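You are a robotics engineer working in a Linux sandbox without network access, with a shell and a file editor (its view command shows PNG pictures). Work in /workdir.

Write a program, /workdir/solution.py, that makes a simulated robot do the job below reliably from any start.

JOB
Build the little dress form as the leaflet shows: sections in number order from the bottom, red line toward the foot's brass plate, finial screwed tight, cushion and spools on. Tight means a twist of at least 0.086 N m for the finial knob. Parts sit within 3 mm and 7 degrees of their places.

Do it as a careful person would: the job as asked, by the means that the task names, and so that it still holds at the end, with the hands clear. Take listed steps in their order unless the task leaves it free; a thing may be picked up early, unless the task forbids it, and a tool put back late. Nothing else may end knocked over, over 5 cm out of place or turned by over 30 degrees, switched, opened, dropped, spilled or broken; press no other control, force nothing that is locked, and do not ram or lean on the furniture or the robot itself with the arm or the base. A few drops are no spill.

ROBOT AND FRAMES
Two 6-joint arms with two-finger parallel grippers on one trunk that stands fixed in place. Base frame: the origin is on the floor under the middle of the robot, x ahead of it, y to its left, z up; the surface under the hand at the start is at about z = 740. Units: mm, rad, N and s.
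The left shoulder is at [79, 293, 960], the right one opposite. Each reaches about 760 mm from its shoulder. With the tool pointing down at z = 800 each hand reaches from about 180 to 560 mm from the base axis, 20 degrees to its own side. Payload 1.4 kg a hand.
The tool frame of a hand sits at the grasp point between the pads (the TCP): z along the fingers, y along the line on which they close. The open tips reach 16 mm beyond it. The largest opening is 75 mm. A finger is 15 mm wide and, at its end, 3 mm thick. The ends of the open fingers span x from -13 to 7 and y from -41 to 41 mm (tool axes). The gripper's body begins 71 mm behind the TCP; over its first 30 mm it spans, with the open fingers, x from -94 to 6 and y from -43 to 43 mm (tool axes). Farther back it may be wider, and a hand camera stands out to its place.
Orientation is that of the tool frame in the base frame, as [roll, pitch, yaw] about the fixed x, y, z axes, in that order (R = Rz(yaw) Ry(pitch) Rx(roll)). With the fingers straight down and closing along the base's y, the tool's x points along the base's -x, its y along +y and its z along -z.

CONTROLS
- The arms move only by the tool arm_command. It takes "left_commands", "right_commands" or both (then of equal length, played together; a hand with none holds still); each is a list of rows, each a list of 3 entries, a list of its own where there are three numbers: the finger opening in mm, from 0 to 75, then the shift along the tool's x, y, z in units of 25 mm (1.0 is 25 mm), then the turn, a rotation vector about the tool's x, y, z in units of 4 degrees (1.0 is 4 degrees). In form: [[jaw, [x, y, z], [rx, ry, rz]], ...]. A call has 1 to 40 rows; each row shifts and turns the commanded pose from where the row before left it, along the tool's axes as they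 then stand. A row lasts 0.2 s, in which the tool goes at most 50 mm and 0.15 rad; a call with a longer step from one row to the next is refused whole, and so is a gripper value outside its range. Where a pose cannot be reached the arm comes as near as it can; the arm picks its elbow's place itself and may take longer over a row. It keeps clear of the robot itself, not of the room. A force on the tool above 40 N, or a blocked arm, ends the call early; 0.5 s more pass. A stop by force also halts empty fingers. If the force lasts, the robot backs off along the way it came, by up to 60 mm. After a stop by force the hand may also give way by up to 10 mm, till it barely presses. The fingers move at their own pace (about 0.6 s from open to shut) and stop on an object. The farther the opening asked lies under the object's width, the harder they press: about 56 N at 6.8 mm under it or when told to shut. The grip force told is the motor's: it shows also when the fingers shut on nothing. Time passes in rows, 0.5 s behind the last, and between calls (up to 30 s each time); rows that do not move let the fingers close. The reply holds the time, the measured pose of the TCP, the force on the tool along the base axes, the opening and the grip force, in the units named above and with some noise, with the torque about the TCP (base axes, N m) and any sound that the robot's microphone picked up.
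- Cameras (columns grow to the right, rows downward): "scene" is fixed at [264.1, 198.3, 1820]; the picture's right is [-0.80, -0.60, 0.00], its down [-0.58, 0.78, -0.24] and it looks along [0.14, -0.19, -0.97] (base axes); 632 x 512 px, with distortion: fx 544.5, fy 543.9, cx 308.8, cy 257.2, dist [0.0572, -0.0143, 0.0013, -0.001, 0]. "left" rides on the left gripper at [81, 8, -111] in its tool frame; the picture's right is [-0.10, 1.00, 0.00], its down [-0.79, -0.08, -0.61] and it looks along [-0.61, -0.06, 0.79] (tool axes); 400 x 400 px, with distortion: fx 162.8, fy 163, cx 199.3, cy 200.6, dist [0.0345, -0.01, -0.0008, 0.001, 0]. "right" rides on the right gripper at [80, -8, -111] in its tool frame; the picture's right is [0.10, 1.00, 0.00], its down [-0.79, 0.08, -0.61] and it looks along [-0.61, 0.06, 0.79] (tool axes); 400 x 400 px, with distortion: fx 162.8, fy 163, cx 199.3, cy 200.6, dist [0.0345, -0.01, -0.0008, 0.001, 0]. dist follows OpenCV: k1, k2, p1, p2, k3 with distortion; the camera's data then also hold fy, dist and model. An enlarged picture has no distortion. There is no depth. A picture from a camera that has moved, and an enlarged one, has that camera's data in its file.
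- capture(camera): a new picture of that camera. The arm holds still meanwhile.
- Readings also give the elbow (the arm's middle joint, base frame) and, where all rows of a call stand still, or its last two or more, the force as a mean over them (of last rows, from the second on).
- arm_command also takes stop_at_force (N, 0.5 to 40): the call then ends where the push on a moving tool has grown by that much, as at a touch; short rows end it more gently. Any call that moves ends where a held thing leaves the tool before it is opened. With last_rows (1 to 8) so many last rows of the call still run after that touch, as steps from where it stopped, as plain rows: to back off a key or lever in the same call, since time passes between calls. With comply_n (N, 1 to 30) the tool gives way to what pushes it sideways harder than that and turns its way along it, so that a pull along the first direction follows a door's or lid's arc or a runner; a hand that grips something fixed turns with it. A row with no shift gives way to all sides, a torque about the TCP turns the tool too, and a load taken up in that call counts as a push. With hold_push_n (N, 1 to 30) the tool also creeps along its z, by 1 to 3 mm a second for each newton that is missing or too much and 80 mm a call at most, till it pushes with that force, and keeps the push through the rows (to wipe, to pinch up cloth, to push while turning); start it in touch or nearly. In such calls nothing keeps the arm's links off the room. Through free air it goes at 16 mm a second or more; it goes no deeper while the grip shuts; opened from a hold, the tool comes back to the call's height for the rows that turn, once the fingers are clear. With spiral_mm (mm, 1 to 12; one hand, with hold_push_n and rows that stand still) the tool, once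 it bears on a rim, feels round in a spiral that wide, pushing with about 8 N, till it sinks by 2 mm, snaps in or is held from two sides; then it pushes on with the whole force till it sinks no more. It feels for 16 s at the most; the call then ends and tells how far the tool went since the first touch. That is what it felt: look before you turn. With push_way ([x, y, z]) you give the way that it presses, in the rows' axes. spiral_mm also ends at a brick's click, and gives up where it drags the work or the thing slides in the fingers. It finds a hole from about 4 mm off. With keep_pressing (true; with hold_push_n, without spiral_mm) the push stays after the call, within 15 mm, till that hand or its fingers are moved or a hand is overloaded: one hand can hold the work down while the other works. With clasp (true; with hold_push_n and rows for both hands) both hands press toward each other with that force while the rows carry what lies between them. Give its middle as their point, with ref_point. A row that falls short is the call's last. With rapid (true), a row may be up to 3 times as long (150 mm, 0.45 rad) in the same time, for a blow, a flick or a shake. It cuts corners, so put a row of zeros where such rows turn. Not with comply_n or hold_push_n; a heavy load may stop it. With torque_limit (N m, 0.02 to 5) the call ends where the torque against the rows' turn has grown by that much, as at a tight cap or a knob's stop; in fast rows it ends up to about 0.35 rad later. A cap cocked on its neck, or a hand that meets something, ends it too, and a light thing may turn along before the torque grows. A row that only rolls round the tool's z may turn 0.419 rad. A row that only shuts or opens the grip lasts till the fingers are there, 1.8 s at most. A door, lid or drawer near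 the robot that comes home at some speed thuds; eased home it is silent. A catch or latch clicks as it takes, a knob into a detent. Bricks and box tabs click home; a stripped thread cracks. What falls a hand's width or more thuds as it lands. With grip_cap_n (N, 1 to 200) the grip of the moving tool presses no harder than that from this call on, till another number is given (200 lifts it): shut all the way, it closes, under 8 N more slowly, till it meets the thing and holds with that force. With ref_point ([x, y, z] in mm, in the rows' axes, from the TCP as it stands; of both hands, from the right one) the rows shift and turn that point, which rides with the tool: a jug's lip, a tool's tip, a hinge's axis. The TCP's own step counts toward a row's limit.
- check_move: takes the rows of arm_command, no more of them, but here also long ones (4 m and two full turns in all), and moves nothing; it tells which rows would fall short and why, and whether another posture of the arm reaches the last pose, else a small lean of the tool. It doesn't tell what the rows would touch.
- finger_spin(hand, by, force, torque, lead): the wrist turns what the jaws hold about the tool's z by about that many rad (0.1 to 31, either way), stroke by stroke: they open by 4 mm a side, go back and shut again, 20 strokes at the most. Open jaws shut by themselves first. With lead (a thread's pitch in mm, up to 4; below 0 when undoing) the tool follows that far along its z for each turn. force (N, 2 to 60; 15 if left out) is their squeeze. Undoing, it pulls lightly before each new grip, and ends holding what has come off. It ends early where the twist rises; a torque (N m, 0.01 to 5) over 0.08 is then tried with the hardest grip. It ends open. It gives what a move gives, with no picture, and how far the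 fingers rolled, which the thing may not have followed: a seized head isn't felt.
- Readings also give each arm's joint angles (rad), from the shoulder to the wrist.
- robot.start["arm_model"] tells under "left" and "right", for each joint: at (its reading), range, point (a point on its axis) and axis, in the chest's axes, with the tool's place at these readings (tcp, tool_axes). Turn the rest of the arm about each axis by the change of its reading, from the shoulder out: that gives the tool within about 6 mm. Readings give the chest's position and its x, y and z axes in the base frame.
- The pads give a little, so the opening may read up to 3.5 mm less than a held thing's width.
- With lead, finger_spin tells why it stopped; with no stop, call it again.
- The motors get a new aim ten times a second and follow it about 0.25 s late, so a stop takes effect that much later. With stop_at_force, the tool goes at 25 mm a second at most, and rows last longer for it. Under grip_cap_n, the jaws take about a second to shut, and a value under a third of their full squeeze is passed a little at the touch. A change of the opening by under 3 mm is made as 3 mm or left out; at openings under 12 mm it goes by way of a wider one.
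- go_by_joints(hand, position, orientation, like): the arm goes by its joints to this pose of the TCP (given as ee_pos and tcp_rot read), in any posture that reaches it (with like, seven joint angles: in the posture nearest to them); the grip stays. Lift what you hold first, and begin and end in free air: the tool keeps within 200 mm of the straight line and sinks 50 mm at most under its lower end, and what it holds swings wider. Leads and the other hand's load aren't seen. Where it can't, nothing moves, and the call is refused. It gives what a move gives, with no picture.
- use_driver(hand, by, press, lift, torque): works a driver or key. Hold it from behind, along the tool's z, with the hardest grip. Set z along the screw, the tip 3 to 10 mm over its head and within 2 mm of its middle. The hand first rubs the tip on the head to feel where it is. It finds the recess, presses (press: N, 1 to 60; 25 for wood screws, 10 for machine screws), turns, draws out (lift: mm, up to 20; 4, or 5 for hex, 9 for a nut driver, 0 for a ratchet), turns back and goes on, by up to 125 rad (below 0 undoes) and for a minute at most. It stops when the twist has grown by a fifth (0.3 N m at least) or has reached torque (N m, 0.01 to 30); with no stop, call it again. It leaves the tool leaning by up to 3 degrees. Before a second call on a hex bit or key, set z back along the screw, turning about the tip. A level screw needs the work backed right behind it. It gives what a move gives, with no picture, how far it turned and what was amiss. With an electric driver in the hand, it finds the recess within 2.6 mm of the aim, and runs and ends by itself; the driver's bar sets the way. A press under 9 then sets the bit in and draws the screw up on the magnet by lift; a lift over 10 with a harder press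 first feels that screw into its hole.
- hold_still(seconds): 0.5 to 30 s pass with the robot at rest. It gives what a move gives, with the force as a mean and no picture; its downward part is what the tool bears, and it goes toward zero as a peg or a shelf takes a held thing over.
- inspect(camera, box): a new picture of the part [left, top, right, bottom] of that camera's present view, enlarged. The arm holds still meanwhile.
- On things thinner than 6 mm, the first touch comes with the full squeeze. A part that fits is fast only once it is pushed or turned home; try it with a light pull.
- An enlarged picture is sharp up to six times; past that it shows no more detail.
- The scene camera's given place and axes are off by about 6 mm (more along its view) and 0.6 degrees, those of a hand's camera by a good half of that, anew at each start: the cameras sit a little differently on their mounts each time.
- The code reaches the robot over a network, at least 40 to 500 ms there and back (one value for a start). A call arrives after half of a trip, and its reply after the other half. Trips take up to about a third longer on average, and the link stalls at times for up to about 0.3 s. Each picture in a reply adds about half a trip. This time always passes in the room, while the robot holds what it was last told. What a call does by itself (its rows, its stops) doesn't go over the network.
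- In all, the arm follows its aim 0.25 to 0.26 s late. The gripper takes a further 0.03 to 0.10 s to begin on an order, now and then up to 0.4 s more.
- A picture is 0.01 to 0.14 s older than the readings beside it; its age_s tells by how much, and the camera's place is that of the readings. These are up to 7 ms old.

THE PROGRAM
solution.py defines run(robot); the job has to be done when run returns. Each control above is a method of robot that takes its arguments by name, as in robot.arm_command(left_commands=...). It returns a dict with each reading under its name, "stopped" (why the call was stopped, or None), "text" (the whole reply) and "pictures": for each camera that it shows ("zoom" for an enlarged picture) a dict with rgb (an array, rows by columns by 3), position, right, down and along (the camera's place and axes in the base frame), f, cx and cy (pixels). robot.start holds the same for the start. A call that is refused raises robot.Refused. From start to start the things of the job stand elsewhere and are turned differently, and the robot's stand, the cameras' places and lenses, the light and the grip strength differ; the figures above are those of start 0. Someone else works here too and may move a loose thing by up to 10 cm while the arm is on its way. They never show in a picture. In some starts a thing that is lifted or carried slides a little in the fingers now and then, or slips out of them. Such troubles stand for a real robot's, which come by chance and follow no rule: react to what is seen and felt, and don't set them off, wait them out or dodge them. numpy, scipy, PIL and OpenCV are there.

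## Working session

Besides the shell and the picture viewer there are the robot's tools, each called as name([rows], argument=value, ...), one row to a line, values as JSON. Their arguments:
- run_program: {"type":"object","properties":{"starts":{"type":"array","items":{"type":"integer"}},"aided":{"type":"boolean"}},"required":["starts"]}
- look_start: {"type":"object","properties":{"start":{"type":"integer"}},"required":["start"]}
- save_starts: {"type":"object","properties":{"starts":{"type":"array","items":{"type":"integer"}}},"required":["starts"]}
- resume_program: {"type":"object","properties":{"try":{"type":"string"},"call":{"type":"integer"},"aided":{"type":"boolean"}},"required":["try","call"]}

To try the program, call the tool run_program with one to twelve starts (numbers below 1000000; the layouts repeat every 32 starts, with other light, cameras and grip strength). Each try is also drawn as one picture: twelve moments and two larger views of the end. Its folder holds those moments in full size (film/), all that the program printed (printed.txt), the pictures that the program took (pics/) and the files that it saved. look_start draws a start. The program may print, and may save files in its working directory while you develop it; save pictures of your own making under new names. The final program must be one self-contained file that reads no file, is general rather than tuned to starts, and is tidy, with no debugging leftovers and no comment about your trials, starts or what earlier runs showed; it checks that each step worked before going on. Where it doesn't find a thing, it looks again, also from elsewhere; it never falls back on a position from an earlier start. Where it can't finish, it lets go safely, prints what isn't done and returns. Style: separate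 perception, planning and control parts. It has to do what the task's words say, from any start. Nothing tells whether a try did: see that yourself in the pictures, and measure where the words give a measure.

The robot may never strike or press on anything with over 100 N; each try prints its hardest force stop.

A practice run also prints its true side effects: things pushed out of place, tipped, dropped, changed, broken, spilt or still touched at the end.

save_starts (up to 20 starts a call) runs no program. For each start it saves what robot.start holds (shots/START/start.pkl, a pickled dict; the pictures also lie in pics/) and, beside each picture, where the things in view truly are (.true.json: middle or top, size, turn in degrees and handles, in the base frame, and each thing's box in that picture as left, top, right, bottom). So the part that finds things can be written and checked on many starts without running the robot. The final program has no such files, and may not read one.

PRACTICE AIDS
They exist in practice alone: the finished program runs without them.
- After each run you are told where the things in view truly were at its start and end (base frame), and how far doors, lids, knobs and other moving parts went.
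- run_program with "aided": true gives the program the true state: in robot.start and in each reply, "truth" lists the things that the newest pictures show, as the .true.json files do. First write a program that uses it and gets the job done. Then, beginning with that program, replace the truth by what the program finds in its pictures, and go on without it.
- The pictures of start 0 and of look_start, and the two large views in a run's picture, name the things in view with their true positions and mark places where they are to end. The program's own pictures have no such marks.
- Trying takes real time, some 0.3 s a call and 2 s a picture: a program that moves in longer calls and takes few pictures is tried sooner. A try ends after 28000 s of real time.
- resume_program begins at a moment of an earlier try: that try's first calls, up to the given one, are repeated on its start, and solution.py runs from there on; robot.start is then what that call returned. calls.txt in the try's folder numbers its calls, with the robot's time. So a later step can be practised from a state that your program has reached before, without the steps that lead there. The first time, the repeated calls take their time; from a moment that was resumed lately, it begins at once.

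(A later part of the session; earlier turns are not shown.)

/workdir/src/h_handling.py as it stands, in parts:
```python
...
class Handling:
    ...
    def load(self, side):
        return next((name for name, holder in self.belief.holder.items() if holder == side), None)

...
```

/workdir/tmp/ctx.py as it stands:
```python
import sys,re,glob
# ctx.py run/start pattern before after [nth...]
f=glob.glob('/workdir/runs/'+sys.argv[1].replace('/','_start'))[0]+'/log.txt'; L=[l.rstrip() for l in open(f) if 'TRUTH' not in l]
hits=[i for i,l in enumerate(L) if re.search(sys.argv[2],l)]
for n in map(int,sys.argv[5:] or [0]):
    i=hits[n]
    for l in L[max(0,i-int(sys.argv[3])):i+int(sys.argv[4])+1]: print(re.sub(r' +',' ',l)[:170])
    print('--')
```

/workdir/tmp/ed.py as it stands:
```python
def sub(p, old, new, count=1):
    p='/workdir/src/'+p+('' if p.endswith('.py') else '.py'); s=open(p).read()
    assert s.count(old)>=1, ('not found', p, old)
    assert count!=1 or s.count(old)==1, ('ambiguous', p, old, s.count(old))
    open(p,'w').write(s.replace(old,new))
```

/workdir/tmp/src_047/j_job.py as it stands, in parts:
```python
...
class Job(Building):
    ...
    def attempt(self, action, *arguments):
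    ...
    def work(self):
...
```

```bash
cd /workdir/tmp; cat > e51.py <<'E'
from ed import sub
sub('j_job','''    def attempt(self, action, *arguments):
        try:
            action(*arguments)
        except (Setback, ValueError, LookupError) as setback:
''','''    def attempt(self, action, *arguments):
        """Tells whether an action went through; whatever stops it counts as a setback."""
        try:
            action(*arguments)
        except Exception as setback:
''')
sub('j_job','''                break
        if self.busy and self.load(self.busy):
            self.attempt(self.unload, self.busy)
''','''                break

    def withdraw(self):
        if self.busy and self.load(self.busy):
            self.attempt(self.unload, self.busy)
        self.attempt(self.park)
''')
sub('j_job','''    if job.attempt(job.survey):
        job.work()
        job.attempt(job.park)
''','''    if job.attempt(job.survey) or job.attempt(job.survey):
        job.attempt(job.work)
        job.withdraw()
''')
E
python3 e51.py; sed -n '/def run_all/,$p' ../src/z_dev.py; sed -n '/^def save/,/^def run_all/p' ../src/z_dev.py | head -40
```

```text
def run_all(job, r):
    def checkpointed():
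        step = Job.next_step(job)
        if step and (step[0].__name__ != 'make_handy' or not job.handy):
            del job.next_step, job.form_twist
            save(job, r, step[0].__name__ + '_' + step[1], 0)
            job.next_step, job.form_twist = checkpointed, twisted
        return step
    def twisted(side):
        t = Job.form_twist(job, side)
        if r.truth: note(tell(r))
        return t
    if r.resumed:
        f = open('/workdir/tmp/resume_%s.txt' % re.search(r'start(\d+)', os.getcwd()).group(1)).read().strip(); restore(job, f); r.n = int(f.split('ck_')[1][:4]); note('RESUMED', f); job.tries.clear()
    else:
        job.survey()
        if r.truth: compare(job, list(r.truth.values()))
    job.next_step, job.form_twist = checkpointed, twisted
    job.work(); job.attempt(job.park); job.report(); note('END', job.built[-1:], job.tight, job.straight)
def save(job, r, tag, index):
    attach(job, None); recs = {s: e.records for s, e in job.eyes.items()}
    for e in job.eyes.values(): e.records = []
    try:
        state = dict(index=index, belief=job.belief.__dict__, arms={s: a.__dict__.copy() for s, a in job.arms.items()}, eyes={s: dict(felts=e.felts, wide=View(e.wide.image[:1, :1], e.wide.focal, e.wide.centre, e.wide.lens).__dict__) for s, e in job.eyes.items()},
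                     planner={k: v for k, v in job.planner.__dict__.items() if k != 'belief'}, job={k: v for k, v in job.__dict__.items() if k not in ('belief', 'arms', 'eyes', 'planner', 'robot', 'moves')})
        state['moves'] = {n: [(m.name, m.side, tuple(m.grasp), m.target) for m in v] for n, v in job.moves.items()}
        for a in state['arms'].values(): a.pop('belief'); a.pop('robot')
        pickle.dump(state, open('ck_%04d_%s.pkl' % (r.n, tag.replace(' ', '')), 'wb'))
    finally:
        attach(job, r)
        for s, e in job.eyes.items(): e.records = recs[s]
def restore(job, f):
    st = pickle.load(open(f, 'rb')); job.belief.__dict__.update(st['belief']); job.__dict__.update({'charted': True, **st['job']})
    for s in SIDES: job.arms[s].__dict__.update(st['arms'][s]); job.eyes[s].__dict__.update(st['eyes'][s]); w = st['eyes'][s]['wide']; job.eyes[s].wide = View(np.zeros((400, 400, 3), np.float32), w['focal'], w['centre'], w['lens'])
    for n, v in st.get('moves', {}).items(): job.moves[n] = [Move(a, 'lift', b, Grasp(*g), t, 0) for a, b, g, t in v]
    job.planner = Planner.__new__(Planner); job.planner.__dict__.update(st['planner']); job.planner.belief = job.belief
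    return st['index']
def tell(r):
    d = {t['name'][:6]: t for t in getattr(r, 'last_truth', [])}
    s = 'TRUTH ' + ' '.join('%s' % int(d[n]['yaw']) if n in d else '.' for n in ['iron f','turned','hem bo','hem se','hip se','seat s','belly ','waist ','rib se','bust s','should','neck p','finial'])
    if 'finial' in d and 'should' in d: s += ' rel %d ' % ((d['finial']['yaw'] - d['should']['yaw'] + 180) % 360 - 180)
    return s + [[int(v) for v in d[n]['centre']] for n in ('iron f', 'should', 'finial') if n in d].__repr__()
def run_all(job, r):
```

```bash
cd /workdir; sed -i 's/job.work(); job.attempt(job.park); job.report()/job.attempt(job.work); job.withdraw(); job.report()/' src/z_dev.py; python3 tmp/build.py; python3 tmp/lint.py | tail -4; python3 tmp/build.py tmp/main_all.py; cp -r src tmp/src_048
```

```text
2548 lines
unused globals ['falls_of', 'outline', 'run', 'section_shape']
self attrs undefined ['items', 'values']
never used ['falls_of', 'outline', 'plate', 'run', 'scatter', 'section_shape', 'share']
long lines []
2712 lines
```

run_program(starts=[384,385,387,388,391,393,399,404,405,406,408,410])

```text
start 384: the program ran to its end; ended at 1738 s after 970 calls; force stops 0; side effects: none; picture: runs/048_start384/film.png
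truly, at the start (base frame, mm): iron foot middle [544.0, 72.0, 763.0], turned -90.0 degrees; pin cushion ring middle [523.0, 288.0, 750.0], turned -89.0 degrees; turned pole middle [451.0, 446.0, 786.0], turned 109.0 degrees; hem board middle [398.0, 20.0, 753.0], turned -178.0 degrees; hem section middle [514.0, -302.0, 754.0], turned -16.0 degrees; hip section middle [393.0, 153.0, 754.0], turned -154.0 degrees; seat section middle [400.0, -126.0, 755.0], turned -91.0 degrees; belly section middle [528.0, 429.0, 754.0], turned 45.0 degrees; waist section middle [370.0, -339.0, 754.0], turned 126.0 degrees; rib section middle [411.0, 285.0, 754.0], turned -62.0 degrees; bust section middle [666.0, -321.0, 754.0], turned 105.0 degrees; shoulder section middle [494.0, -173.0, 763.0], turned 70.0 degrees; neck piece middle [331.0, -183.0, 749.0], turned -70.0 degrees; short thread spool middle [404.0, -207.0, 756.0], turned -54.0 degrees; short thread spool middle [632.0, -236.0, 756.0], turned -86.0 degrees; finial knob middle [635.0, -25.0, 754.0], turned -107.0 degrees
truly, at the end (base frame, mm): iron foot middle [342.0, -6.0, 763.0], turned -91.0 degrees; pin cushion ring middle [341.0, -6.0, 762.0], turned -166.0 degrees; turned pole middle [342.0, -6.0, 800.0], turned 0.0 degrees; hem board middle [343.0, -6.0, 847.0], turned -89.0 degrees; hem section middle [344.0, -6.0, 866.0], turned -90.0 degrees; hip section middle [344.0, -6.0, 887.0], turned -91.0 degrees; seat section middle [344.0, -6.0, 908.0], turned -90.0 degrees; belly section middle [343.0, -5.0, 929.0], turned -90.0 degrees; waist section middle [341.0, -5.0, 950.0], turned -91.0 degrees; rib section middle [338.0, -6.0, 971.0], turned -91.0 degrees; bust section middle [338.0, -6.0, 992.0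], turned -90.0 degrees; shoulder section middle [341.0, -6.0, 1022.0], turned -90.0 degrees; neck piece middle [342.0, -6.0, 1028.0], turned -98.0 degrees; short thread spool middle [342.0, 56.0, 768.0], turned -24.0 degrees; short thread spool middle [340.0, -69.0, 768.0], turned -53.0 degrees; finial knob middle [342.0, -6.0, 1051.0], turned -55.0 degrees
Setback: the hem board isn't where it was
The dress form is built and its finial is tight.

start 385: the program ran to its end; ended at 1814 s after 982 calls; force stops 0; side effects: none; picture: runs/048_start385/film.png
truly, at the start (base frame, mm): iron foot middle [609.0, -149.0, 763.0], turned -173.0 degrees; pin cushion ring middle [666.0, 395.0, 750.0], turned -152.0 degrees; turned pole middle [309.0, 117.0, 786.0], turned 61.0 degrees; hem board middle [391.0, 45.0, 753.0], turned 49.0 degrees; hem section middle [485.0, -311.0, 754.0], turned -156.0 degrees; hip section middle [384.0, 262.0, 754.0], turned 8.0 degrees; seat section middle [308.0, -133.0, 754.0], turned 125.0 degrees; belly section middle [589.0, 114.0, 754.0], turned -83.0 degrees; waist section middle [305.0, -264.0, 754.0], turned 180.0 degrees; rib section middle [365.0, 391.0, 754.0], turned 29.0 degrees; bust section middle [427.0, -146.0, 754.0], turned -118.0 degrees; shoulder section middle [551.0, 8.0, 763.0], turned -107.0 degrees; neck piece middle [580.0, 242.0, 749.0], turned 171.0 degrees; short thread spool middle [718.0, -345.0, 756.0], turned -53.0 degrees; short thread spool middle [351.0, -348.0, 756.0], turned -46.0 degrees; finial knob middle [397.0, -51.0, 754.0], turned 73.0 degrees
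truly, at the end (base frame, mm): iron foot middle [343.0, -2.0, 763.0], turned -90.0 degrees; pin cushion ring middle [344.0, -1.0, 762.0], turned 121.0 degrees; turned pole middle [344.0, -2.0, 800.0], turned 0.0 degrees; hem board middle [345.0, -2.0, 847.0], turned -89.0 degrees; hem section middle [346.0, -2.0, 866.0], turned -89.0 degrees; hip section middle [346.0, -2.0, 887.0], turned -89.0 degrees; seat section middle [346.0, -3.0, 908.0], turned -89.0 degrees; belly section middle [344.0, -3.0, 929.0], turned -90.0 degrees; waist section middle [343.0, -3.0, 950.0], turned -90.0 degrees; rib section middle [340.0, -3.0, 971.0], turned -90.0 degrees; bust section middle [340.0, -3.0, 992.0], turned -91.0 degrees; shoulder section middle [343.0, -3.0, 1022.0], turned -91.0 degrees; neck piece middle [344.0, -2.0, 1028.0], turned 40.0 degrees; short thread spool middle [343.0, 60.0, 768.0], turned 11.0 degrees; short thread spool middle [343.0, -63.0, 768.0], turned 30.0 degrees; finial knob middle [344.0, -3.0, 1051.0], turned 76.0 degrees
Setback: the hem board isn't between the fingers
The dress form is built and its finial is tight.

start 387: the program ran to its end; ended at 1967 s after 1057 calls; force stops 0; side effects: none; picture: runs/048_start387/film.png
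truly, at the start (base frame, mm): iron foot middle [473.0, -121.0, 763.0], turned -87.0 degrees; pin cushion ring middle [590.0, -11.0, 750.0], turned -105.0 degrees; turned pole middle [739.0, 58.0, 786.0], turned -126.0 degrees; hem board middle [403.0, -332.0, 753.0], turned 91.0 degrees; hem section middle [366.0, -479.0, 754.0], turned -23.0 degrees; hip section middle [311.0, 114.0, 754.0], turned -38.0 degrees; seat section middle [334.0, -80.0, 755.0], turned 131.0 degrees; belly section middle [710.0, 131.0, 754.0], turned -136.0 degrees; waist section middle [750.0, -506.0, 754.0], turned 40.0 degrees; rib section middle [477.0, 243.0, 754.0], turned -160.0 degrees; bust section middle [321.0, -269.0, 754.0], turned 82.0 degrees; shoulder section middle [473.0, 70.0, 763.0], turned -38.0 degrees; neck piece middle [591.0, -153.0, 749.0], turned -49.0 degrees; short thread spool middle [475.0, -415.0, 756.0], turned -46.0 degrees; short thread spool middle [524.0, -502.0, 756.0], turned -40.0 degrees; finial knob middle [603.0, -307.0, 754.0], turned -12.0 degrees
truly, at the end (base frame, mm): iron foot middle [350.0, -3.0, 763.0], turned -91.0 degrees; pin cushion ring middle [351.0, -4.0, 762.0], turned -17.0 degrees; turned pole middle [350.0, -2.0, 800.0], turned 179.0 degrees; hem board middle [351.0, -2.0, 847.0], turned -90.0 degrees; hem section middle [352.0, -2.0, 866.0], turned -90.0 degrees; hip section middle [352.0, -2.0, 887.0], turned -90.0 degrees; seat section middle [352.0, -2.0, 908.0], turned -90.0 degrees; belly section middle [350.0, -2.0, 929.0], turned -91.0 degrees; waist section middle [349.0, -3.0, 950.0], turned -91.0 degrees; rib section middle [346.0, -3.0, 971.0], turned -91.0 degrees; bust section middle [346.0, -3.0, 992.0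], turned -91.0 degrees; shoulder section middle [350.0, -3.0, 1022.0], turned -91.0 degrees; neck piece middle [351.0, -3.0, 1028.0], turned 5.0 degrees; short thread spool middle [351.0, 59.0, 768.0], turned 12.0 degrees; short thread spool middle [349.0, -64.0, 768.0], turned 31.0 degrees; finial knob middle [351.0, -3.0, 1051.0], turned 62.0 degrees
Setback: the foot isn't where it was
Setback: a pose is out of reach
Setback: stopped in row 1 (right hand): the held thing left the tool; the commanded pose is now the measured one
The dress form is built and its finial is tight.

start 388: the program ran to its end; ended at 1573 s after 936 calls; force stops 0; side effects: none; picture: runs/048_start388/film.png
truly, at the start (base frame, mm): iron foot middle [496.0, -53.0, 763.0], turned -90.0 degrees; pin cushion ring middle [607.0, 116.0, 750.0], turned 28.0 degrees; turned pole middle [281.0, 185.0, 786.0], turned 132.0 degrees; hem board middle [360.0, -90.0, 753.0], turned 150.0 degrees; hem section middle [318.0, -449.0, 754.0], turned -45.0 degrees; hip section middle [272.0, 112.0, 754.0], turned -10.0 degrees; seat section middle [341.0, -322.0, 755.0], turned 10.0 degrees; belly section middle [426.0, 251.0, 754.0], turned -43.0 degrees; waist section middle [263.0, -53.0, 754.0], turned -100.0 degrees; rib section middle [311.0, 263.0, 754.0], turned -80.0 degrees; bust section middle [451.0, -262.0, 754.0], turned -125.0 degrees; shoulder section middle [497.0, 105.0, 763.0], turned -40.0 degrees; neck piece middle [631.0, -250.0, 749.0], turned 51.0 degrees; short thread spool middle [438.0, -373.0, 756.0], turned -44.0 degrees; short thread spool middle [569.0, -437.0, 756.0], turned 176.0 degrees; finial knob middle [330.0, -237.0, 754.0],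 turned -110.0 degrees
truly, at the end (base frame, mm): iron foot middle [346.0, -4.0, 763.0], turned -90.0 degrees; pin cushion ring middle [346.0, -2.0, 762.0], turned -36.0 degrees; turned pole middle [346.0, -4.0, 800.0], turned 90.0 degrees; hem board middle [347.0, -4.0, 847.0], turned -90.0 degrees; hem section middle [348.0, -4.0, 866.0], turned -90.0 degrees; hip section middle [348.0, -5.0, 887.0], turned -91.0 degrees; seat section middle [348.0, -5.0, 908.0], turned -90.0 degrees; belly section middle [346.0, -5.0, 929.0], turned -90.0 degrees; waist section middle [345.0, -5.0, 950.0], turned -89.0 degrees; rib section middle [341.0, -5.0, 971.0], turned -90.0 degrees; bust section middle [341.0, -4.0, 992.0], turned -90.0 degrees; shoulder section middle [345.0, -4.0, 1022.0], turned -90.0 degrees; neck piece middle [346.0, -3.0, 1028.0], turned 111.0 degrees; short thread spool middle [346.0, 59.0, 768.0], turned 18.0 degrees; short thread spool middle [345.0, -66.0, 768.0], turned -121.0 degrees; finial knob middle [346.0, -4.0, 1051.0], turned -79.0 degrees
The dress form is built and its finial is tight.

start 391: the program ran to its end; ended at 1879 s after 1130 calls; force stops 0; side effects: none; picture: runs/048_start391/film.png
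truly, at the start (base frame, mm): iron foot middle [658.0, -201.0, 763.0], turned -6.0 degrees; pin cushion ring middle [381.0, 43.0, 750.0], turned -92.0 degrees; turned pole middle [472.0, 154.0, 786.0], turned 101.0 degrees; hem board middle [400.0, -234.0, 753.0], turned 89.0 degrees; hem section middle [505.0, -400.0, 755.0], turned 1.0 degrees; hip section middle [407.0, 301.0, 754.0], turned -43.0 degrees; seat section middle [515.0, -68.0, 754.0], turned 84.0 degrees; belly section middle [641.0, 49.0, 754.0], turned 175.0 degrees; waist section middle [386.0, -355.0, 754.0], turned 120.0 degrees; rib section middle [375.0, 169.0, 754.0], turned -66.0 degrees; bust section middle [494.0, -237.0, 754.0], turned -176.0 degrees; shoulder section middle [696.0, -51.0, 763.0], turned -168.0 degrees; neck piece middle [668.0, -304.0, 749.0], turned 85.0 degrees; short thread spool middle [760.0, -429.0, 756.0], turned 45.0 degrees; short thread spool middle [347.0, -459.0, 756.0], turned -121.0 degrees; finial knob middle [371.0, -32.0, 754.0], turned 7.0 degrees
truly, at the end (base frame, mm): iron foot middle [348.0, 2.0, 763.0], turned 90.0 degrees; pin cushion ring middle [348.0, 3.0, 762.0], turned -74.0 degrees; turned pole middle [349.0, 2.0, 800.0], turned 0.0 degrees; hem board middle [348.0, 2.0, 847.0], turned 91.0 degrees; hem section middle [347.0, 2.0, 866.0], turned 91.0 degrees; hip section middle [347.0, 2.0, 887.0], turned 90.0 degrees; seat section middle [347.0, 2.0, 908.0], turned 90.0 degrees; belly section middle [348.0, 2.0, 929.0], turned 89.0 degrees; waist section middle [350.0, 2.0, 950.0], turned 90.0 degrees; rib section middle [353.0, 2.0, 971.0], turned 90.0 degrees; bust section middle [353.0, 2.0, 992.0], turned 90.0 degrees; shoulder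 section middle [349.0, 1.0, 1022.0], turned 90.0 degrees; neck piece middle [348.0, 1.0, 1028.0], turned 176.0 degrees; short thread spool middle [349.0, -60.0, 768.0], turned 126.0 degrees; short thread spool middle [348.0, 63.0, 768.0], turned -42.0 degrees; finial knob middle [348.0, 1.0, 1051.0], turned 21.0 degrees
Setback: the section 2 isn't where it was
Setback: the section 4 doesn't sit right
Setback: the section 5 doesn't sit right
The dress form is built and its finial is tight.

start 393: the program ran to its end; ended at 2059 s after 968 calls; force stops 0; side effects: none; picture: runs/048_start393/film.png
truly, at the start (base frame, mm): iron foot middle [527.0, 38.0, 763.0], turned -175.0 degrees; pin cushion ring middle [625.0, 310.0, 750.0], turned 11.0 degrees; turned pole middle [265.0, 274.0, 786.0], turned 161.0 degrees; hem board middle [335.0, 34.0, 753.0], turned -77.0 degrees; hem section middle [462.0, -272.0, 755.0], turned -91.0 degrees; hip section middle [276.0, 183.0, 754.0], turned 131.0 degrees; seat section middle [291.0, -62.0, 754.0], turned -175.0 degrees; belly section middle [364.0, 420.0, 754.0], turned 68.0 degrees; waist section middle [516.0, -76.0, 755.0], turned -164.0 degrees; rib section middle [446.0, 336.0, 754.0], turned -89.0 degrees; bust section middle [392.0, -144.0, 754.0], turned -91.0 degrees; shoulder section middle [477.0, 187.0, 763.0], turned 120.0 degrees; neck piece middle [270.0, -178.0, 749.0], turned 109.0 degrees; short thread spool middle [311.0, -271.0, 756.0], turned -25.0 degrees; short thread spool middle [592.0, -114.0, 756.0], turned 116.0 degrees; finial knob middle [405.0, -6.0, 754.0], turned -3.0 degrees
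truly, at the end (base frame, mm): iron foot middle [347.0, 2.0, 763.0], turned -91.0 degrees; pin cushion ring middle [347.0, 4.0, 762.0], turned -48.0 degrees; turned pole middle [347.0, 2.0, 800.0], turned 0.0 degrees; hem board middle [348.0, 2.0, 847.0], turned -90.0 degrees; hem section middle [349.0, 2.0, 866.0], turned -91.0 degrees; hip section middle [350.0, 2.0, 887.0], turned -91.0 degrees; seat section middle [349.0, 2.0, 908.0], turned -91.0 degrees; belly section middle [347.0, 2.0, 929.0], turned -91.0 degrees; waist section middle [346.0, 2.0, 950.0], turned -91.0 degrees; rib section middle [342.0, 2.0, 971.0], turned -91.0 degrees; bust section middle [342.0, 2.0, 992.0], turned -90.0 degrees; shoulder section middle [346.0, 2.0, 1022.0], turned -90.0 degrees; neck piece middle [347.0, 2.0, 1028.0], turned 129.0 degrees; short thread spool middle [348.0, 64.0, 768.0], turned -4.0 degrees; short thread spool middle [346.0, -61.0, 768.0], turned 126.0 degrees; finial knob middle [346.0, 2.0, 1051.0], turned 33.0 degrees
The dress form is built and its finial is tight.

start 399: the program ran to its end; ended at 2052 s after 1025 calls; force stops 0; side effects: none; picture: runs/048_start399/film.png
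truly, at the start (base frame, mm): iron foot middle [531.0, -8.0, 763.0], turned 169.0 degrees; pin cushion ring middle [519.0, 282.0, 750.0], turned -47.0 degrees; turned pole middle [496.0, -118.0, 786.0], turned -129.0 degrees; hem board middle [352.0, -89.0, 753.0], turned -67.0 degrees; hem section middle [407.0, -309.0, 754.0], turned -142.0 degrees; hip section middle [279.0, 38.0, 754.0], turned 41.0 degrees; seat section middle [413.0, -501.0, 755.0], turned -33.0 degrees; belly section middle [462.0, 170.0, 754.0], turned 28.0 degrees; waist section middle [302.0, -313.0, 754.0], turned -175.0 degrees; rib section middle [381.0, 294.0, 754.0], turned 124.0 degrees; bust section middle [487.0, -199.0, 754.0], turned -161.0 degrees; shoulder section middle [613.0, -147.0, 763.0], turned 4.0 degrees; neck piece middle [662.0, -234.0, 749.0], turned -97.0 degrees; short thread spool middle [352.0, -210.0, 756.0], turned 73.0 degrees; short thread spool middle [611.0, -376.0, 756.0], turned 33.0 degrees; finial knob middle [601.0, -580.0, 754.0], turned 39.0 degrees
truly, at the end (base frame, mm): iron foot middle [358.0, 8.0, 763.0], turned -90.0 degrees; pin cushion ring middle [358.0, 8.0, 762.0], turned -119.0 degrees; turned pole middle [359.0, 8.0, 800.0], turned -90.0 degrees; hem board middle [360.0, 9.0, 847.0], turned -89.0 degrees; hem section middle [361.0, 8.0, 866.0], turned -89.0 degrees; hip section middle [361.0, 8.0, 887.0], turned -89.0 degrees; seat section middle [361.0, 9.0, 908.0], turned -89.0 degrees; belly section middle [359.0, 9.0, 929.0], turned -89.0 degrees; waist section middle [358.0, 9.0, 950.0], turned -90.0 degrees; rib section middle [354.0, 9.0, 971.0], turned -90.0 degrees; bust section middle [354.0, 8.0, 992.0], turned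 -90.0 degrees; shoulder section middle [358.0, 8.0, 1022.0], turned -90.0 degrees; neck piece middle [359.0, 8.0, 1028.0], turned -42.0 degrees; short thread spool middle [359.0, 70.0, 768.0], turned 108.0 degrees; short thread spool middle [358.0, -55.0, 768.0], turned 108.0 degrees; finial knob middle [359.0, 8.0, 1051.0], turned 138.0 degrees
Setback: stopped in row 5 (right hand): the held thing left the tool; the commanded pose is now the measured one
Setback: stopped in row 4 (right hand): the held thing left the tool; the commanded pose is now the measured one
Setback: stopped in row 9 (right hand): the arm was blocked; the commanded pose is now the measured one
Setback: stopped in row 12 (right hand): the held thing left the tool; the commanded pose is now the measured one
The dress form is built and its finial is tight.

start 404: the program ran to its end; ended at 1880 s after 982 calls; force stops 0; side effects: none; picture: runs/048_start404/film.png
truly, at the start (base frame, mm): iron foot middle [474.0, 42.0, 763.0], turned -92.0 degrees; pin cushion ring middle [650.0, 193.0, 750.0], turned -75.0 degrees; turned pole middle [429.0, 261.0, 786.0], turned 98.0 degrees; hem board middle [320.0, -41.0, 753.0], turned -8.0 degrees; hem section middle [561.0, -226.0, 755.0], turned -61.0 degrees; hip section middle [337.0, 161.0, 754.0], turned -68.0 degrees; seat section middle [301.0, -236.0, 754.0], turned 96.0 degrees; belly section middle [692.0, 336.0, 754.0], turned -74.0 degrees; waist section middle [600.0, -354.0, 754.0], turned 159.0 degrees; rib section middle [378.0, 393.0, 754.0], turned -161.0 degrees; bust section middle [537.0, 182.0, 754.0], turned -174.0 degrees; shoulder section middle [288.0, 300.0, 763.0], turned -92.0 degrees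; neck piece middle [572.0, -30.0, 749.0], turned -97.0 degrees; short thread spool middle [613.0, 37.0, 756.0], turned -65.0 degrees; short thread spool middle [648.0, -76.0, 756.0], turned 109.0 degrees; finial knob middle [588.0, 108.0, 754.0], turned -155.0 degrees
truly, at the end (base frame, mm): iron foot middle [345.0, 2.0, 763.0], turned -91.0 degrees; pin cushion ring middle [346.0, 3.0, 762.0], turned -135.0 degrees; turned pole middle [346.0, 1.0, 800.0], turned -1.0 degrees; hem board middle [347.0, 1.0, 847.0], turned -90.0 degrees; hem section middle [348.0, 1.0, 866.0], turned -89.0 degrees; hip section middle [348.0, 1.0, 887.0], turned -90.0 degrees; seat section middle [347.0, 1.0, 908.0], turned -90.0 degrees; belly section middle [346.0, 1.0, 929.0], turned -91.0 degrees; waist section middle [344.0, 1.0, 950.0], turned -91.0 degrees; rib section middle [341.0, 1.0, 971.0], turned -91.0 degrees; bust section middle [341.0, 2.0, 992.0], turned -91.0 degrees; shoulder section middle [344.0, 2.0, 1022.0], turned -91.0 degrees; neck piece middle [345.0, 2.0, 1028.0], turned -48.0 degrees; short thread spool middle [347.0, 64.0, 768.0], turned -85.0 degrees; short thread spool middle [344.0, -61.0, 768.0], turned 121.0 degrees; finial knob middle [345.0, 2.0, 1051.0], turned -167.0 degrees
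The dress form is built and its finial is tight.

start 405: the program ran to its end; ended at 1975 s after 1052 calls; force stops 0; side effects: none; picture: runs/048_start405/film.png
truly, at the start (base frame, mm): iron foot middle [548.0, -160.0, 763.0], turned -90.0 degrees; pin cushion ring middle [535.0, 12.0, 750.0], turned -122.0 degrees; turned pole middle [638.0, -39.0, 786.0], turned -105.0 degrees; hem board middle [416.0, -95.0, 753.0], turned 21.0 degrees; hem section middle [692.0, -462.0, 755.0], turned 118.0 degrees; hip section middle [607.0, 260.0, 754.0], turned 59.0 degrees; seat section middle [360.0, -311.0, 754.0], turned 2.0 degrees; belly section middle [702.0, -117.0, 754.0], turned 79.0 degrees; waist section middle [539.0, -306.0, 754.0], turned -89.0 degrees; rib section middle [362.0, 123.0, 754.0], turned 171.0 degrees; bust section middle [699.0, -247.0, 754.0], turned 72.0 degrees; shoulder section middle [709.0, 67.0, 763.0], turned -113.0 degrees; neck piece middle [455.0, -542.0, 749.0], turned -104.0 degrees; short thread spool middle [523.0, -390.0, 756.0], turned 39.0 degrees; short thread spool middle [465.0, -353.0, 756.0], turned -55.0 degrees; finial knob middle [431.0, -180.0, 754.0], turned -46.0 degrees
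truly, at the end (base frame, mm): iron foot middle [381.0, 19.0, 763.0], turned -88.0 degrees; pin cushion ring middle [381.0, 19.0, 762.0], turned -162.0 degrees; turned pole middle [381.0, 19.0, 800.0], turned 2.0 degrees; hem board middle [382.0, 19.0, 847.0], turned -89.0 degrees; hem section middle [383.0, 19.0, 866.0], turned -89.0 degrees; hip section middle [384.0, 19.0, 887.0], turned -89.0 degrees; seat section middle [383.0, 19.0, 908.0], turned -89.0 degrees; belly section middle [382.0, 19.0, 929.0], turned -89.0 degrees; waist section middle [380.0, 19.0, 950.0], turned -88.0 degrees; rib section middle [377.0, 18.0, 971.0], turned -88.0 degrees; bust section middle [377.0, 18.0, 992.0], turned -87.0 degrees; shoulder section middle [381.0, 18.0, 1022.0], turned -87.0 degrees; neck piece middle [382.0, 18.0, 1028.0], turned 54.0 degrees; short thread spool middle [379.0, 80.0, 768.0], turned 95.0 degrees; short thread spool middle [384.0, -44.0, 768.0], turned -9.0 degrees; finial knob middle [382.0, 19.0, 1051.0], turned 23.0 degrees
Setback: stopped in row 8 (right hand): the held thing left the tool; the commanded pose is now the measured one
The dress form is built and its finial is tight.

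start 406: the program ran to its end; ended at 1759 s after 997 calls; force stops 0; side effects: none; picture: runs/048_start406/film.png
truly, at the start (base frame, mm): iron foot middle [457.0, -83.0, 763.0], turned -88.0 degrees; pin cushion ring middle [604.0, 30.0, 750.0], turned 162.0 degrees; turned pole middle [495.0, 143.0, 786.0], turned 51.0 degrees; hem board middle [327.0, -112.0, 753.0], turned 40.0 degrees; hem section middle [485.0, -421.0, 754.0], turned -77.0 degrees; hip section middle [298.0, 100.0, 754.0], turned 45.0 degrees; seat section middle [586.0, -184.0, 754.0], turned 116.0 degrees; belly section middle [485.0, 319.0, 754.0], turned -4.0 degrees; waist section middle [456.0, -313.0, 754.0], turned 147.0 degrees; rib section middle [310.0, 256.0, 754.0], turned -57.0 degrees; bust section middle [340.0, -233.0, 754.0], turned 166.0 degrees; shoulder section middle [421.0, 107.0, 763.0], turned -94.0 degrees; neck piece middle [619.0, -280.0, 749.0], turned 70.0 degrees; short thread spool middle [624.0, -346.0, 756.0], turned -67.0 degrees; short thread spool middle [677.0, -442.0, 756.0], turned -153.0 degrees; finial knob middle [331.0, -308.0, 754.0], turned 171.0 degrees
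truly, at the end (base frame, mm): iron foot middle [351.0, 6.0, 763.0], turned -90.0 degrees; pin cushion ring middle [351.0, 7.0, 762.0], turned 108.0 degrees; turned pole middle [351.0, 6.0, 800.0], turned 1.0 degrees; hem board middle [352.0, 5.0, 847.0], turned -89.0 degrees; hem section middle [353.0, 6.0, 866.0], turned -89.0 degrees; hip section middle [353.0, 5.0, 887.0], turned -89.0 degrees; seat section middle [353.0, 5.0, 908.0], turned -89.0 degrees; belly section middle [351.0, 5.0, 929.0], turned -89.0 degrees; waist section middle [350.0, 5.0, 950.0], turned -88.0 degrees; rib section middle [346.0, 6.0, 971.0], turned -89.0 degrees; bust section middle [346.0, 6.0, 992.0], turned -89.0 degrees; shoulder section middle [350.0, 6.0, 1022.0], turned -89.0 degrees; neck piece middle [351.0, 6.0, 1028.0], turned 166.0 degrees; short thread spool middle [350.0, 67.0, 768.0], turned -26.0 degrees; short thread spool middle [351.0, -56.0, 768.0], turned -106.0 degrees; finial knob middle [351.0, 6.0, 1051.0], turned -146.0 degrees
Setback: stopped in row 5 (right hand): the held thing left the tool; the commanded pose is now the measured one
Setback: stopped in row 1 (right hand): the held thing left the tool; the commanded pose is now the measured one
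Setback: the neck isn't in the hand as it should be
The dress form is built and its finial is tight.

start 408: the program ran to its end; ended at 2041 s after 1049 calls; force stops 0; side effects: none; picture: runs/048_start408/film.png
truly, at the start (base frame, mm): iron foot middle [466.0, 18.0, 763.0], turned -107.0 degrees; pin cushion ring middle [634.0, 24.0, 750.0], turned -152.0 degrees; turned pole middle [323.0, 117.0, 786.0], turned 41.0 degrees; hem board middle [321.0, 212.0, 753.0], turned 132.0 degrees; hem section middle [445.0, -254.0, 754.0], turned 85.0 degrees; hip section middle [633.0, 158.0, 754.0], turned 49.0 degrees; seat section middle [318.0, -196.0, 754.0], turned -60.0 degrees; belly section middle [489.0, 351.0, 754.0], turned -173.0 degrees; waist section middle [424.0, -367.0, 755.0], turned 19.0 degrees; rib section middle [334.0, 401.0, 754.0], turned -176.0 degrees; bust section middle [610.0, -96.0, 754.0], turned 127.0 degrees; shoulder section middle [503.0, 204.0, 763.0], turned -52.0 degrees; neck piece middle [664.0, -259.0, 749.0], turned 119.0 degrees; short thread spool middle [608.0, -199.0, 756.0], turned -36.0 degrees; short thread spool middle [508.0, -384.0, 756.0], turned -167.0 degrees; finial knob middle [555.0, -259.0, 754.0], turned -126.0 degrees
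truly, at the end (base frame, mm): iron foot middle [351.0, -2.0, 763.0], turned -91.0 degrees; pin cushion ring middle [352.0, -2.0, 762.0], turned 150.0 degrees; turned pole middle [351.0, -2.0, 800.0], turned -1.0 degrees; hem board middle [352.0, -2.0, 847.0], turned -91.0 degrees; hem section middle [353.0, -2.0, 866.0], turned -91.0 degrees; hip section middle [353.0, -2.0, 887.0], turned -91.0 degrees; seat section middle [353.0, -2.0, 908.0], turned -91.0 degrees; belly section middle [352.0, -2.0, 929.0], turned -92.0 degrees; waist section middle [350.0, -2.0, 950.0], turned -92.0 degrees; rib section middle [347.0, -2.0, 971.0], turned -91.0 degrees; bust section middle [347.0, -2.0, 992.0], turned -92.0 degrees; shoulder section middle [351.0, -3.0, 1022.0], turned -91.0 degrees; neck piece middle [352.0, -3.0, 1028.0], turned 163.0 degrees; short thread spool middle [352.0, 60.0, 768.0], turned -8.0 degrees; short thread spool middle [350.0, -64.0, 768.0], turned -106.0 degrees; finial knob middle [352.0, -3.0, 1051.0], turned -52.0 degrees
The dress form is built and its finial is tight.

start 410: the program ran to its end; ended at 1979 s after 1036 calls; force stops 0; side effects: none; picture: runs/048_start410/film.png
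truly, at the start (base frame, mm): iron foot middle [557.0, -107.0, 763.0], turned -96.0 degrees; pin cushion ring middle [674.0, 44.0, 750.0], turned 167.0 degrees; turned pole middle [743.0, 70.0, 786.0], turned -180.0 degrees; hem board middle [389.0, -125.0, 753.0], turned 6.0 degrees; hem section middle [546.0, -273.0, 754.0], turned 135.0 degrees; hip section middle [423.0, -12.0, 754.0], turned -101.0 degrees; seat section middle [395.0, -219.0, 754.0], turned -178.0 degrees; belly section middle [493.0, 205.0, 754.0], turned -3.0 degrees; waist section middle [579.0, -537.0, 754.0], turned 97.0 degrees; rib section middle [355.0, 214.0, 754.0], turned 43.0 degrees; bust section middle [688.0, -204.0, 754.0], turned 69.0 degrees; shoulder section middle [523.0, 72.0, 763.0], turned 121.0 degrees; neck piece middle [505.0, -460.0, 749.0], turned -29.0 degrees; short thread spool middle [565.0, -361.0, 756.0], turned 16.0 degrees; short thread spool middle [340.0, -427.0, 756.0], turned -178.0 degrees; finial knob middle [397.0, -424.0, 754.0], turned 49.0 degrees
truly, at the end (base frame, mm): iron foot middle [377.0, 0.0, 763.0], turned -90.0 degrees; pin cushion ring middle [377.0, 2.0, 762.0], turned 106.0 degrees; turned pole middle [377.0, 1.0, 800.0], turned 90.0 degrees; hem board middle [378.0, 1.0, 847.0], turned -90.0 degrees; hem section middle [379.0, 1.0, 866.0], turned -90.0 degrees; hip section middle [380.0, 1.0, 887.0], turned -90.0 degrees; seat section middle [379.0, 1.0, 908.0], turned -90.0 degrees; belly section middle [378.0, 2.0, 929.0], turned -90.0 degrees; waist section middle [376.0, 2.0, 950.0], turned -90.0 degrees; rib section middle [373.0, 2.0, 971.0], turned -90.0 degrees; bust section middle [372.0, 1.0, 992.0], turned -90.0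 degrees; shoulder section middle [376.0, 1.0, 1022.0], turned -90.0 degrees; neck piece middle [378.0, 1.0, 1028.0], turned 95.0 degrees; short thread spool middle [377.0, 62.0, 768.0], turned 120.0 degrees; short thread spool middle [377.0, -62.0, 768.0], turned -97.0 degrees; finial knob middle [377.0, 1.0, 1051.0], turned 135.0 degrees
Setback: stopped in row 8 (left hand): the held thing left the tool; the commanded pose is now the measured one
Setback: stopped in row 10 (right hand): the arm was blocked; the commanded pose is now the measured one
Setback: stopped in row 12 (right hand): the arm was blocked; the commanded pose is now the measured one
Setback: stopped in row 12 (right hand): the arm was blocked; the commanded pose is now the measured one
The dress form is built and its finial is tight.
```

```bash
cd /workdir; grep -h "way round" runs/048_*/log.txt | awk '{d=$(NF)-$(NF-1); if (d>-0.05) print}' | head; for r in 384 385 391; do python3 tmp/ctx.py 048/$r "SETBACK the" 5 0 | cut -c1-120 | head -6; done;  grep -n "=====\|SETBACK\|hoist\|DROPPED\|gripped foot\|plan foot\|slid " runs/048_start410/log.txt | sed -n '/place_foot/,/make_handy/p' | head -34 | cut -c1-130
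```

```text
[c203 p97 t297] way round foot 0.61 0.57 
[c681 p251 t1295] way round shoulder 0.75 0.83 
[c208 p94 t289] way round foot 0.56 0.52 
[c215 p97 t314] way round foot 0.59 0.62 
[c126 p63 t150] plan hem board lift right 4.15 0.38 0.00
[c126 p63 t150] plan hem board slide None inf None None
[c129 p64 t163] measure hem board q=0.01 n=4 px=0.28 False 3.25 chi=1
[c129 p64 t163] measure hem board q=0.07 n=27 px=0.28 False 8.39 chi=1
[c129 p64 t163] measure hem board q=0.95 n=189 px=0.28 False 19.23 chi=41
[c129 p64 t163] SETBACK the hem board isn't where it was
[c374 p145 t662] settle [ 1.8 -1.8 1.1]
[c375 p145 t666] settle [-2.8 0.7 -3.1]
[c377 p146 t668] measure hem board q=0.00 n=0 px=0.23 False 1.60 chi=0
[c377 p146 t668] measure hem board q=0.00 n=0 px=0.23 False 3.73 chi=0
[c377 p146 t668] measure hem board q=0.00 n=0 px=0.23 False 8.41 chi=0
[c377 p146 t668] SETBACK the hem board isn't between the fingers
[c276 p116 t380] plan section 2 lift left 4.64 0.25 0.00
[c276 p116 t380] plan section 2 slide None inf None None
[c281 p117 t390] measure section 2 q=0.00 n=2 px=0.30 False 3.03 chi=2
[c281 p117 t390] measure section 2 q=0.01 n=2 px=0.30 False 8.34 chi=2
[c281 p117 t390] measure section 2 q=0.95 n=119 px=0.30 False 19.28 chi=50
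[c281 p117 t390] SETBACK the section 2 isn't where it was
309:[c207 p94 t297] ===== place_foot foot 
310:[c207 p94 t297] plan foot fit right 1.18 0.38 0.00 
322:[c217 p97 t317] gripped foot gap 19.90 width 20.00 force [-3.1 -0.4  0.2] moved [0.8 0.2 1.1] 
324:[c221 p97 t325] SETBACK stopped in row 10 (right hand): the arm was blocked; the commanded pose is now the measured one 
326:[c223 p97 t330] SETBACK stopped in row 12 (right hand): the arm was blocked; the commanded pose is now the measured one 
328:[c225 p97 t335] SETBACK stopped in row 12 (right hand): the arm was blocked; the commanded pose is now the measured one 
344:[c241 p102 t368] ===== place_foot foot 
345:[c241 p102 t368] plan foot fit right 1.38 0.38 0.00 
363:[c253 p105 t392] gripped foot gap 19.90 width 20.00 force [-1.2  1.6 -0.2] moved [-0.2 -0.1  0.5] 
364:[c257 p105 t398] hoist 11.50 [-6.9  6.2  0. ] [  1.6  -0.5 -11.3] 
376:[c272 p109 t431] ===== make_handy yellow spool 
```

```bash
cd /workdir; sed -n 25,100p src/f_planning.py; sed -n 335,441p src/f_planning.py
```

```text
Strokes = collections.namedtuple("Strokes", "side grasp first last")


def holds_of(name, firm):
    """Where a part can be pinched. The first hold is the firm one; those with a roll reach the farthest."""
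    lengthwise, square_on, base = [0, math.pi], np.arange(4) * math.pi / 2, SHAPES[name].height - PEG
    pegs = [Hold(base + height, cost - r / 2, x=x, roll=roll)
            for x, r in PEGS for height, cost, roll in ((1.2, 5, 0), (2.2, 8, 0.3))]
    spool = [Hold(12, 0), Hold(18, 0.5), Hold(24, 1.5), Hold(27, 4)]
    holds = {
        "foot": [Hold(14.5, 0, square_on)],
        "pole": [Hold(82.2, 1, square_on), Hold(58, 0)],
        "blue spool": spool, "yellow spool": spool,
        "cushion": [Hold(3, 0), Hold(7, 1.5)],
        "neck": [Hold(3, 0), Hold(7, 0.5), Hold(11, 1.5)],
        "finial": [Hold(2.8, 0), Hold(14, 0.5), Hold(18, 5, roll=0.55)],
        "hem board": [Hold(4, 0, lengthwise), *pegs],
        "shoulder": [Hold(24, 0), Hold(30, 1), Hold(37, 2)],
    }.get(name, [Hold(3, 0, lengthwise), *pegs])
    return holds[:1] if firm else holds


@functools.lru_cache(None)
def grasps_of(name, side, firm):
    """Hand poses in the frame of an upright part. Firm ones are good for building with, and for lifting the foot."""
    grasps, skin = [], SHAPES[name].skin
    for height, cost, azimuths, x, roll in holds_of(name, firm):
        within = skin[(skin[:, 2] > height - 0.5) & (skin[:, 2] < height + 16)]
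        if x or name == "foot":
            within = within[norm(within[:, :2] - [x, 0], axis=1) < 15]
        if name == "foot":
            within = np.pad(square(10), ((0, 0), (0, 1)))
        tilts = TILTS[:4] if firm and name == "foot" else TILTS[-8:] if roll else TILTS
        for azimuth in azimuths:
            across = (within - [x, 0, 0]) @ rz(azimuth)[:, 1]
            width, middle = np.ptp(across), (across.min() + across.max()) / 2
            shorts = [0.0] if firm or width < 25 or name == "pole" else [0.0, 0.12 * width, 0.22 * width]
            for tilt, short, turn in itertools.product(tilts, shorts, {roll, -roll}):
                if width < WIDEST - 7 and (not short or tilt > 0.7):
                    past = -0.5 if x and roll else 6 * math.sin(tilt) - 8 * math.cos(tilt) - short
                    edge = [x, 0, height] + rz(azimuth) @ [past, middle, 0]
                    hand = tool(edge, azimuth, tilt) @ pose(rz(turn)) @ shift(-FINGER_FRONT, 0, -TIP)
                    grasps.append(Grasp(hand, width, min(width + (8 if roll else 20), WIDEST),
                                        cost + 20 * short / width + 2 * abs(tilt - 0.4)))
    return [grasp for grasp in grasps if headroom(side, grasp.hand, grasp.opening, low=True) > 3]


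def grasps_when_fallen(name, side, T):
    """Hand poses with level fingers, in the frame of a part that lies at a pose. Narrow places are the best."""
    centre, grasps = carry(T, SHAPES[name].centre), []
    points = carry(T, SHAPES[name].skin) - centre
    axis = T[:3, 2] if abs(T[2, 2]) < 0.85 else T[:3, 0]
    shares = (0, -0.2, 0.2) + {"pole": (-0.33, 0.33), "shoulder": (-0.5, 0.5)}.get(name, ())
    for azimuth in math.atan2(axis[1], axis[0]) + AZIMUTHS[::2 if name in ROUND and T[2, 2] < -0.85 else 6]:
        turned = points @ rz(azimuth)
        for x in np.ptp(turned[:, 0]) * np.array(shares):
            within = turned[abs(turned[:, 0] - x) < 8]
            width, (_, y, z) = np.ptp(within[:, 1]), (within.min(0) + within.max(0)) / 2
            for tilt, height in itertools.product((-0.7, -0.6, -0.45, -0.3, -0.15, 0.1, 0.4, 0.6, 0.75, 0.88), (0, 4)):
                hand = tool(centre + rz(azimuth) @ [x, y, z + height], azimuth, tilt) @ shift(-1, 0, -9)
                if width < WIDEST - 7 and headroom(side, shift(0, 0, -TABLE) @ hand, width + 20, low=True) > 3:
                    cost = abs(x) / 15 + height / 4 + width / 12
                    grasps.append(Grasp(inv(T) @ hand, width, min(width + 20, WIDEST), cost))
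    return grasps


def hooks_of_cushion():
    """Poses of a shut hand, rolled on its side, with a fingertip just over the far half of the cushion."""
    ways = itertools.product(AZIMUTHS, (0, 6, -6, 11, -11), (0.9, 1.0, 1.1, 1.2), (1.57, -1.57))
    return [Grasp(tool(rz(azimuth) @ [21, aside, 23.2], azimuth, tilt) @ pose(rz(roll), -UP * TIP),
                  0.0, 0.0, 5 + 3 * tilt + abs(aside) / 8) for azimuth, aside, tilt, roll in ways]


def headroom(side, T, gap, low):
    """How far a hand, at one or many poses, stays above the plane z = 0. With low, the fingertips may touch it."""
    corners = [(x, y * (gap / 2 + w), z, 1) for x, w, z in ((7, 3, TIP), (-4.5, 3, TIP), (-94, 23, -53), (12, 23, -58))
        Next best is to leave it on its side the other way round: near with its top outward, or far with it inward.
        """
        shape, now, places = SHAPES[name], self.belief.where(name), []
        sense = 1 if now[:2, 2] @ (now[:3, 3] - SHOULDER[side])[:2] < 0 else -1
        spots = [(spot, cost, (spot[:3, 3] - SHOULDER[side])[:2])
                 for radius in (270, 440) for spot, cost in self.places_on_table(name, side, radius=radius)[:36]]
        for azimuth in math.atan2(now[2, 1], now[2, 0]) + AZIMUTHS[::2 if lean(now) > 2.6 else 24]:
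            for slant in (0.0, 0.25, 0.5, 0.75, 1.0, 1.15, 1.3, 1.5, 1.75, lean(now)):
                rest = shape.resting(ry(-slant) @ rz(-azimuth))
                end = slant and shape.topples(azimuth, slant + 0.1)
                for spot, cost, outward in spots:
                    awkward = sense * (3 * spot[:2, 0] @ outward / norm(outward) + (norm(outward) - 355) / 50)
                    lying = 20 + 3 * abs(end - 1.4) + 10 * (end > lean(now) - 1) + awkward
                    places.append((spot @ rest, 0.3 * cost + (lying if end else 5 * slant)))
        return places

    def choices(self, name, way, side, away_from):
        """The grasps, and the targets with their costs, for a way of moving a part."""
        if way == "fit":
            return grasps_of(name, side, True), self.places_on_form(name)
        if self.belief.fallen(name):
            targets = self.places_leaning(name, side) if way == "lift" else []
            return grasps_when_fallen(name, side, self.belief.where(name)), targets
        if way == "slide":
            grasps = grasps_of(name, side, False) if name == "foot" else hooks_of_cushion() if name == "cushion" else []
            return grasps, self.places_inward(name, side) if grasps else []
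        return grasps_of(name, side, False), [] if name == "foot" else self.places_on_table(name, side, away_from)

    def best_end(self, name, side, hand, width, fitting, targets, room, budget):
        """The cheapest of some targets for a part with a hand at a pose in its frame, and its cost."""
        rise = PLACES[name][1] + 14 if fitting and name != "foot" else 25
        ends, best = [], None
        hands = shift(0, 0, -TABLE) @ np.array([target for target, _ in targets]) @ hand
        level = (abs(hands[:, 2, 1]) < MOST_ROLL) | (width == 0)
        possible = level & (headroom(side, hands, width + 12, low=True) > 3)
        for target, cost in itertools.compress(targets, possible):
            if cost > budget or len(ends) > 40:
                continue
            q, margin = joints(side, shift(0, 0, rise) @ target @ hand)
            if fitting and name == "finial":
                margin = min(margin, joints(side, target @ pose(rz(-1.2), UP * rise) @ hand)[1])
            if margin > 0.02:
                tight = joints(side, shift(0, 0, rise + 25) @ target @ hand)[1] < 0.05
                ends.append((cost + 0.15 * q[5] ** 2 + 0.3 / (margin + 0.1) + 1.5 * tight, target))
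        for cost, target in sorted(ends, key=lambda end: end[0])[:12]:
            if cost + 0.2 > budget:
                break
            cost += crowding(room.reaches(side, target @ hand, width + 12, rise))
            if cost < budget:
                best, budget = target, cost
        return best, budget

    def plan(self, name, way, ghosts=(), shunned=(), away_from=None):
        """The best move to "fit" a part, or to "lift" or "slide" it to a handier spot; None if there is none."""
        now, skin = self.belief.where(name), SHAPES[name].skin
        room, best, best_cost = self.room(name, ghosts=ghosts), None, math.inf
        below = [ghost for ghost in ghosts if ORDER.index(ghost) < ORDER.index(name)]
        goal_room = self.room(name, ghosts=below) if way == "fit" else room
        for side in SIDES:
            grasps, targets = self.choices(name, way, side, away_from)
            targets, options = sorted(targets, key=lambda target: target[1]), []
            for grasp in grasps if targets else []:
                q, margin = joints(side, shift(*(SHOULDER[side] - now[:3, 3]) * [0.02, 0.02, 0]) @ now @ grasp.hand)
                if margin > 0:
                    again = sum(side == other.side and norm(grasp.hand[:3, :3] - other.grasp.hand[:3, :3]) < 0.3
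                                for other in shunned)
                    options.append((grasp.cost + 0.15 * q[5] ** 2 + 0.2 / (margin + 0.1) + 2 * again, grasp))
            for cost, grasp in sorted(options, key=lambda option: option[0]):
                if cost + targets[0][1] + 0.6 > best_cost:
                    break
                points = carry(inv(grasp.hand), skin)
                if min(finger_distance(points, grasp.opening).min() - 0.5 + 5 * abs((now @ grasp.hand)[2, 1]),
                       body_distance(points, side, grasp.opening).min() - 5) < 0:
                    continue
                overreach = max(STRETCHED - 0.25 - self.belief.readings_for(side, now @ grasp.hand)[0][2], 0)
                if overreach and way == "fit":
                    continue
                cost += 30 * overreach + crowding(room.reaches(side, now @ grasp.hand, grasp.opening, HOVER))
                if cost + targets[0][1] < best_cost:
                    target, extra = self.best_end(name, side, grasp.hand, grasp.width, way == "fit", targets,
                                                  goal_room, best_cost - cost)
                    if target is not None:
                        best, best_cost = Move(name, way, side, grasp, target, cost + extra), cost + extra
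        note("plan", name, way, best and best.side, best_cost, best and math.acos(-(now @ best.grasp.hand)[2, 2]), best and lean(best.target))
        return best

    def spot_for_load(self, name, side, gap):
        """Where on the table to put a part as it now sits in a hand; None if nowhere."""
        targets = sorted(self.places_on_table(name, side) + self.places_leaning(name, side), key=lambda end: end[1])
        hand = inv(self.belief.poses[name])
        return self.best_end(name, side, hand, gap, False, targets, self.room(), math.inf)[0] if targets else None

    def plan_strokes(self, side):
        """A grasp of the finial on the form, and the azimuths from and to which a hand can turn it."""
        centre = self.belief.where("finial")[:3, 3]
        bearing = math.atan2(*(centre - SHOULDER[side])[1::-1])
        options = []
        for grasp in grasps_of("finial", side, True):
            if abs(heading(grasp.hand @ pose(DOWN))) < 1e-3:
                poses = {swing: [pose(rz(bearing + sign * swing), centre + UP * rise) @ grasp.hand
                                 for sign in (1, 0, -1) for rise in (-6, 10)] for swing in (0.85, 0.7, 0.55, 0.4)}
                options += [(grasp.cost - 4 * swing, swing, grasp) for swing in poses
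                            if all(self.belief.readings_for(side, T)[1] > 0.1 for T in poses[swing])]
        if not options:
            return None
        _, swing, grasp = min(options, key=lambda option: option[0])
        return Strokes(side, grasp, bearing + swing, bearing - swing)
```

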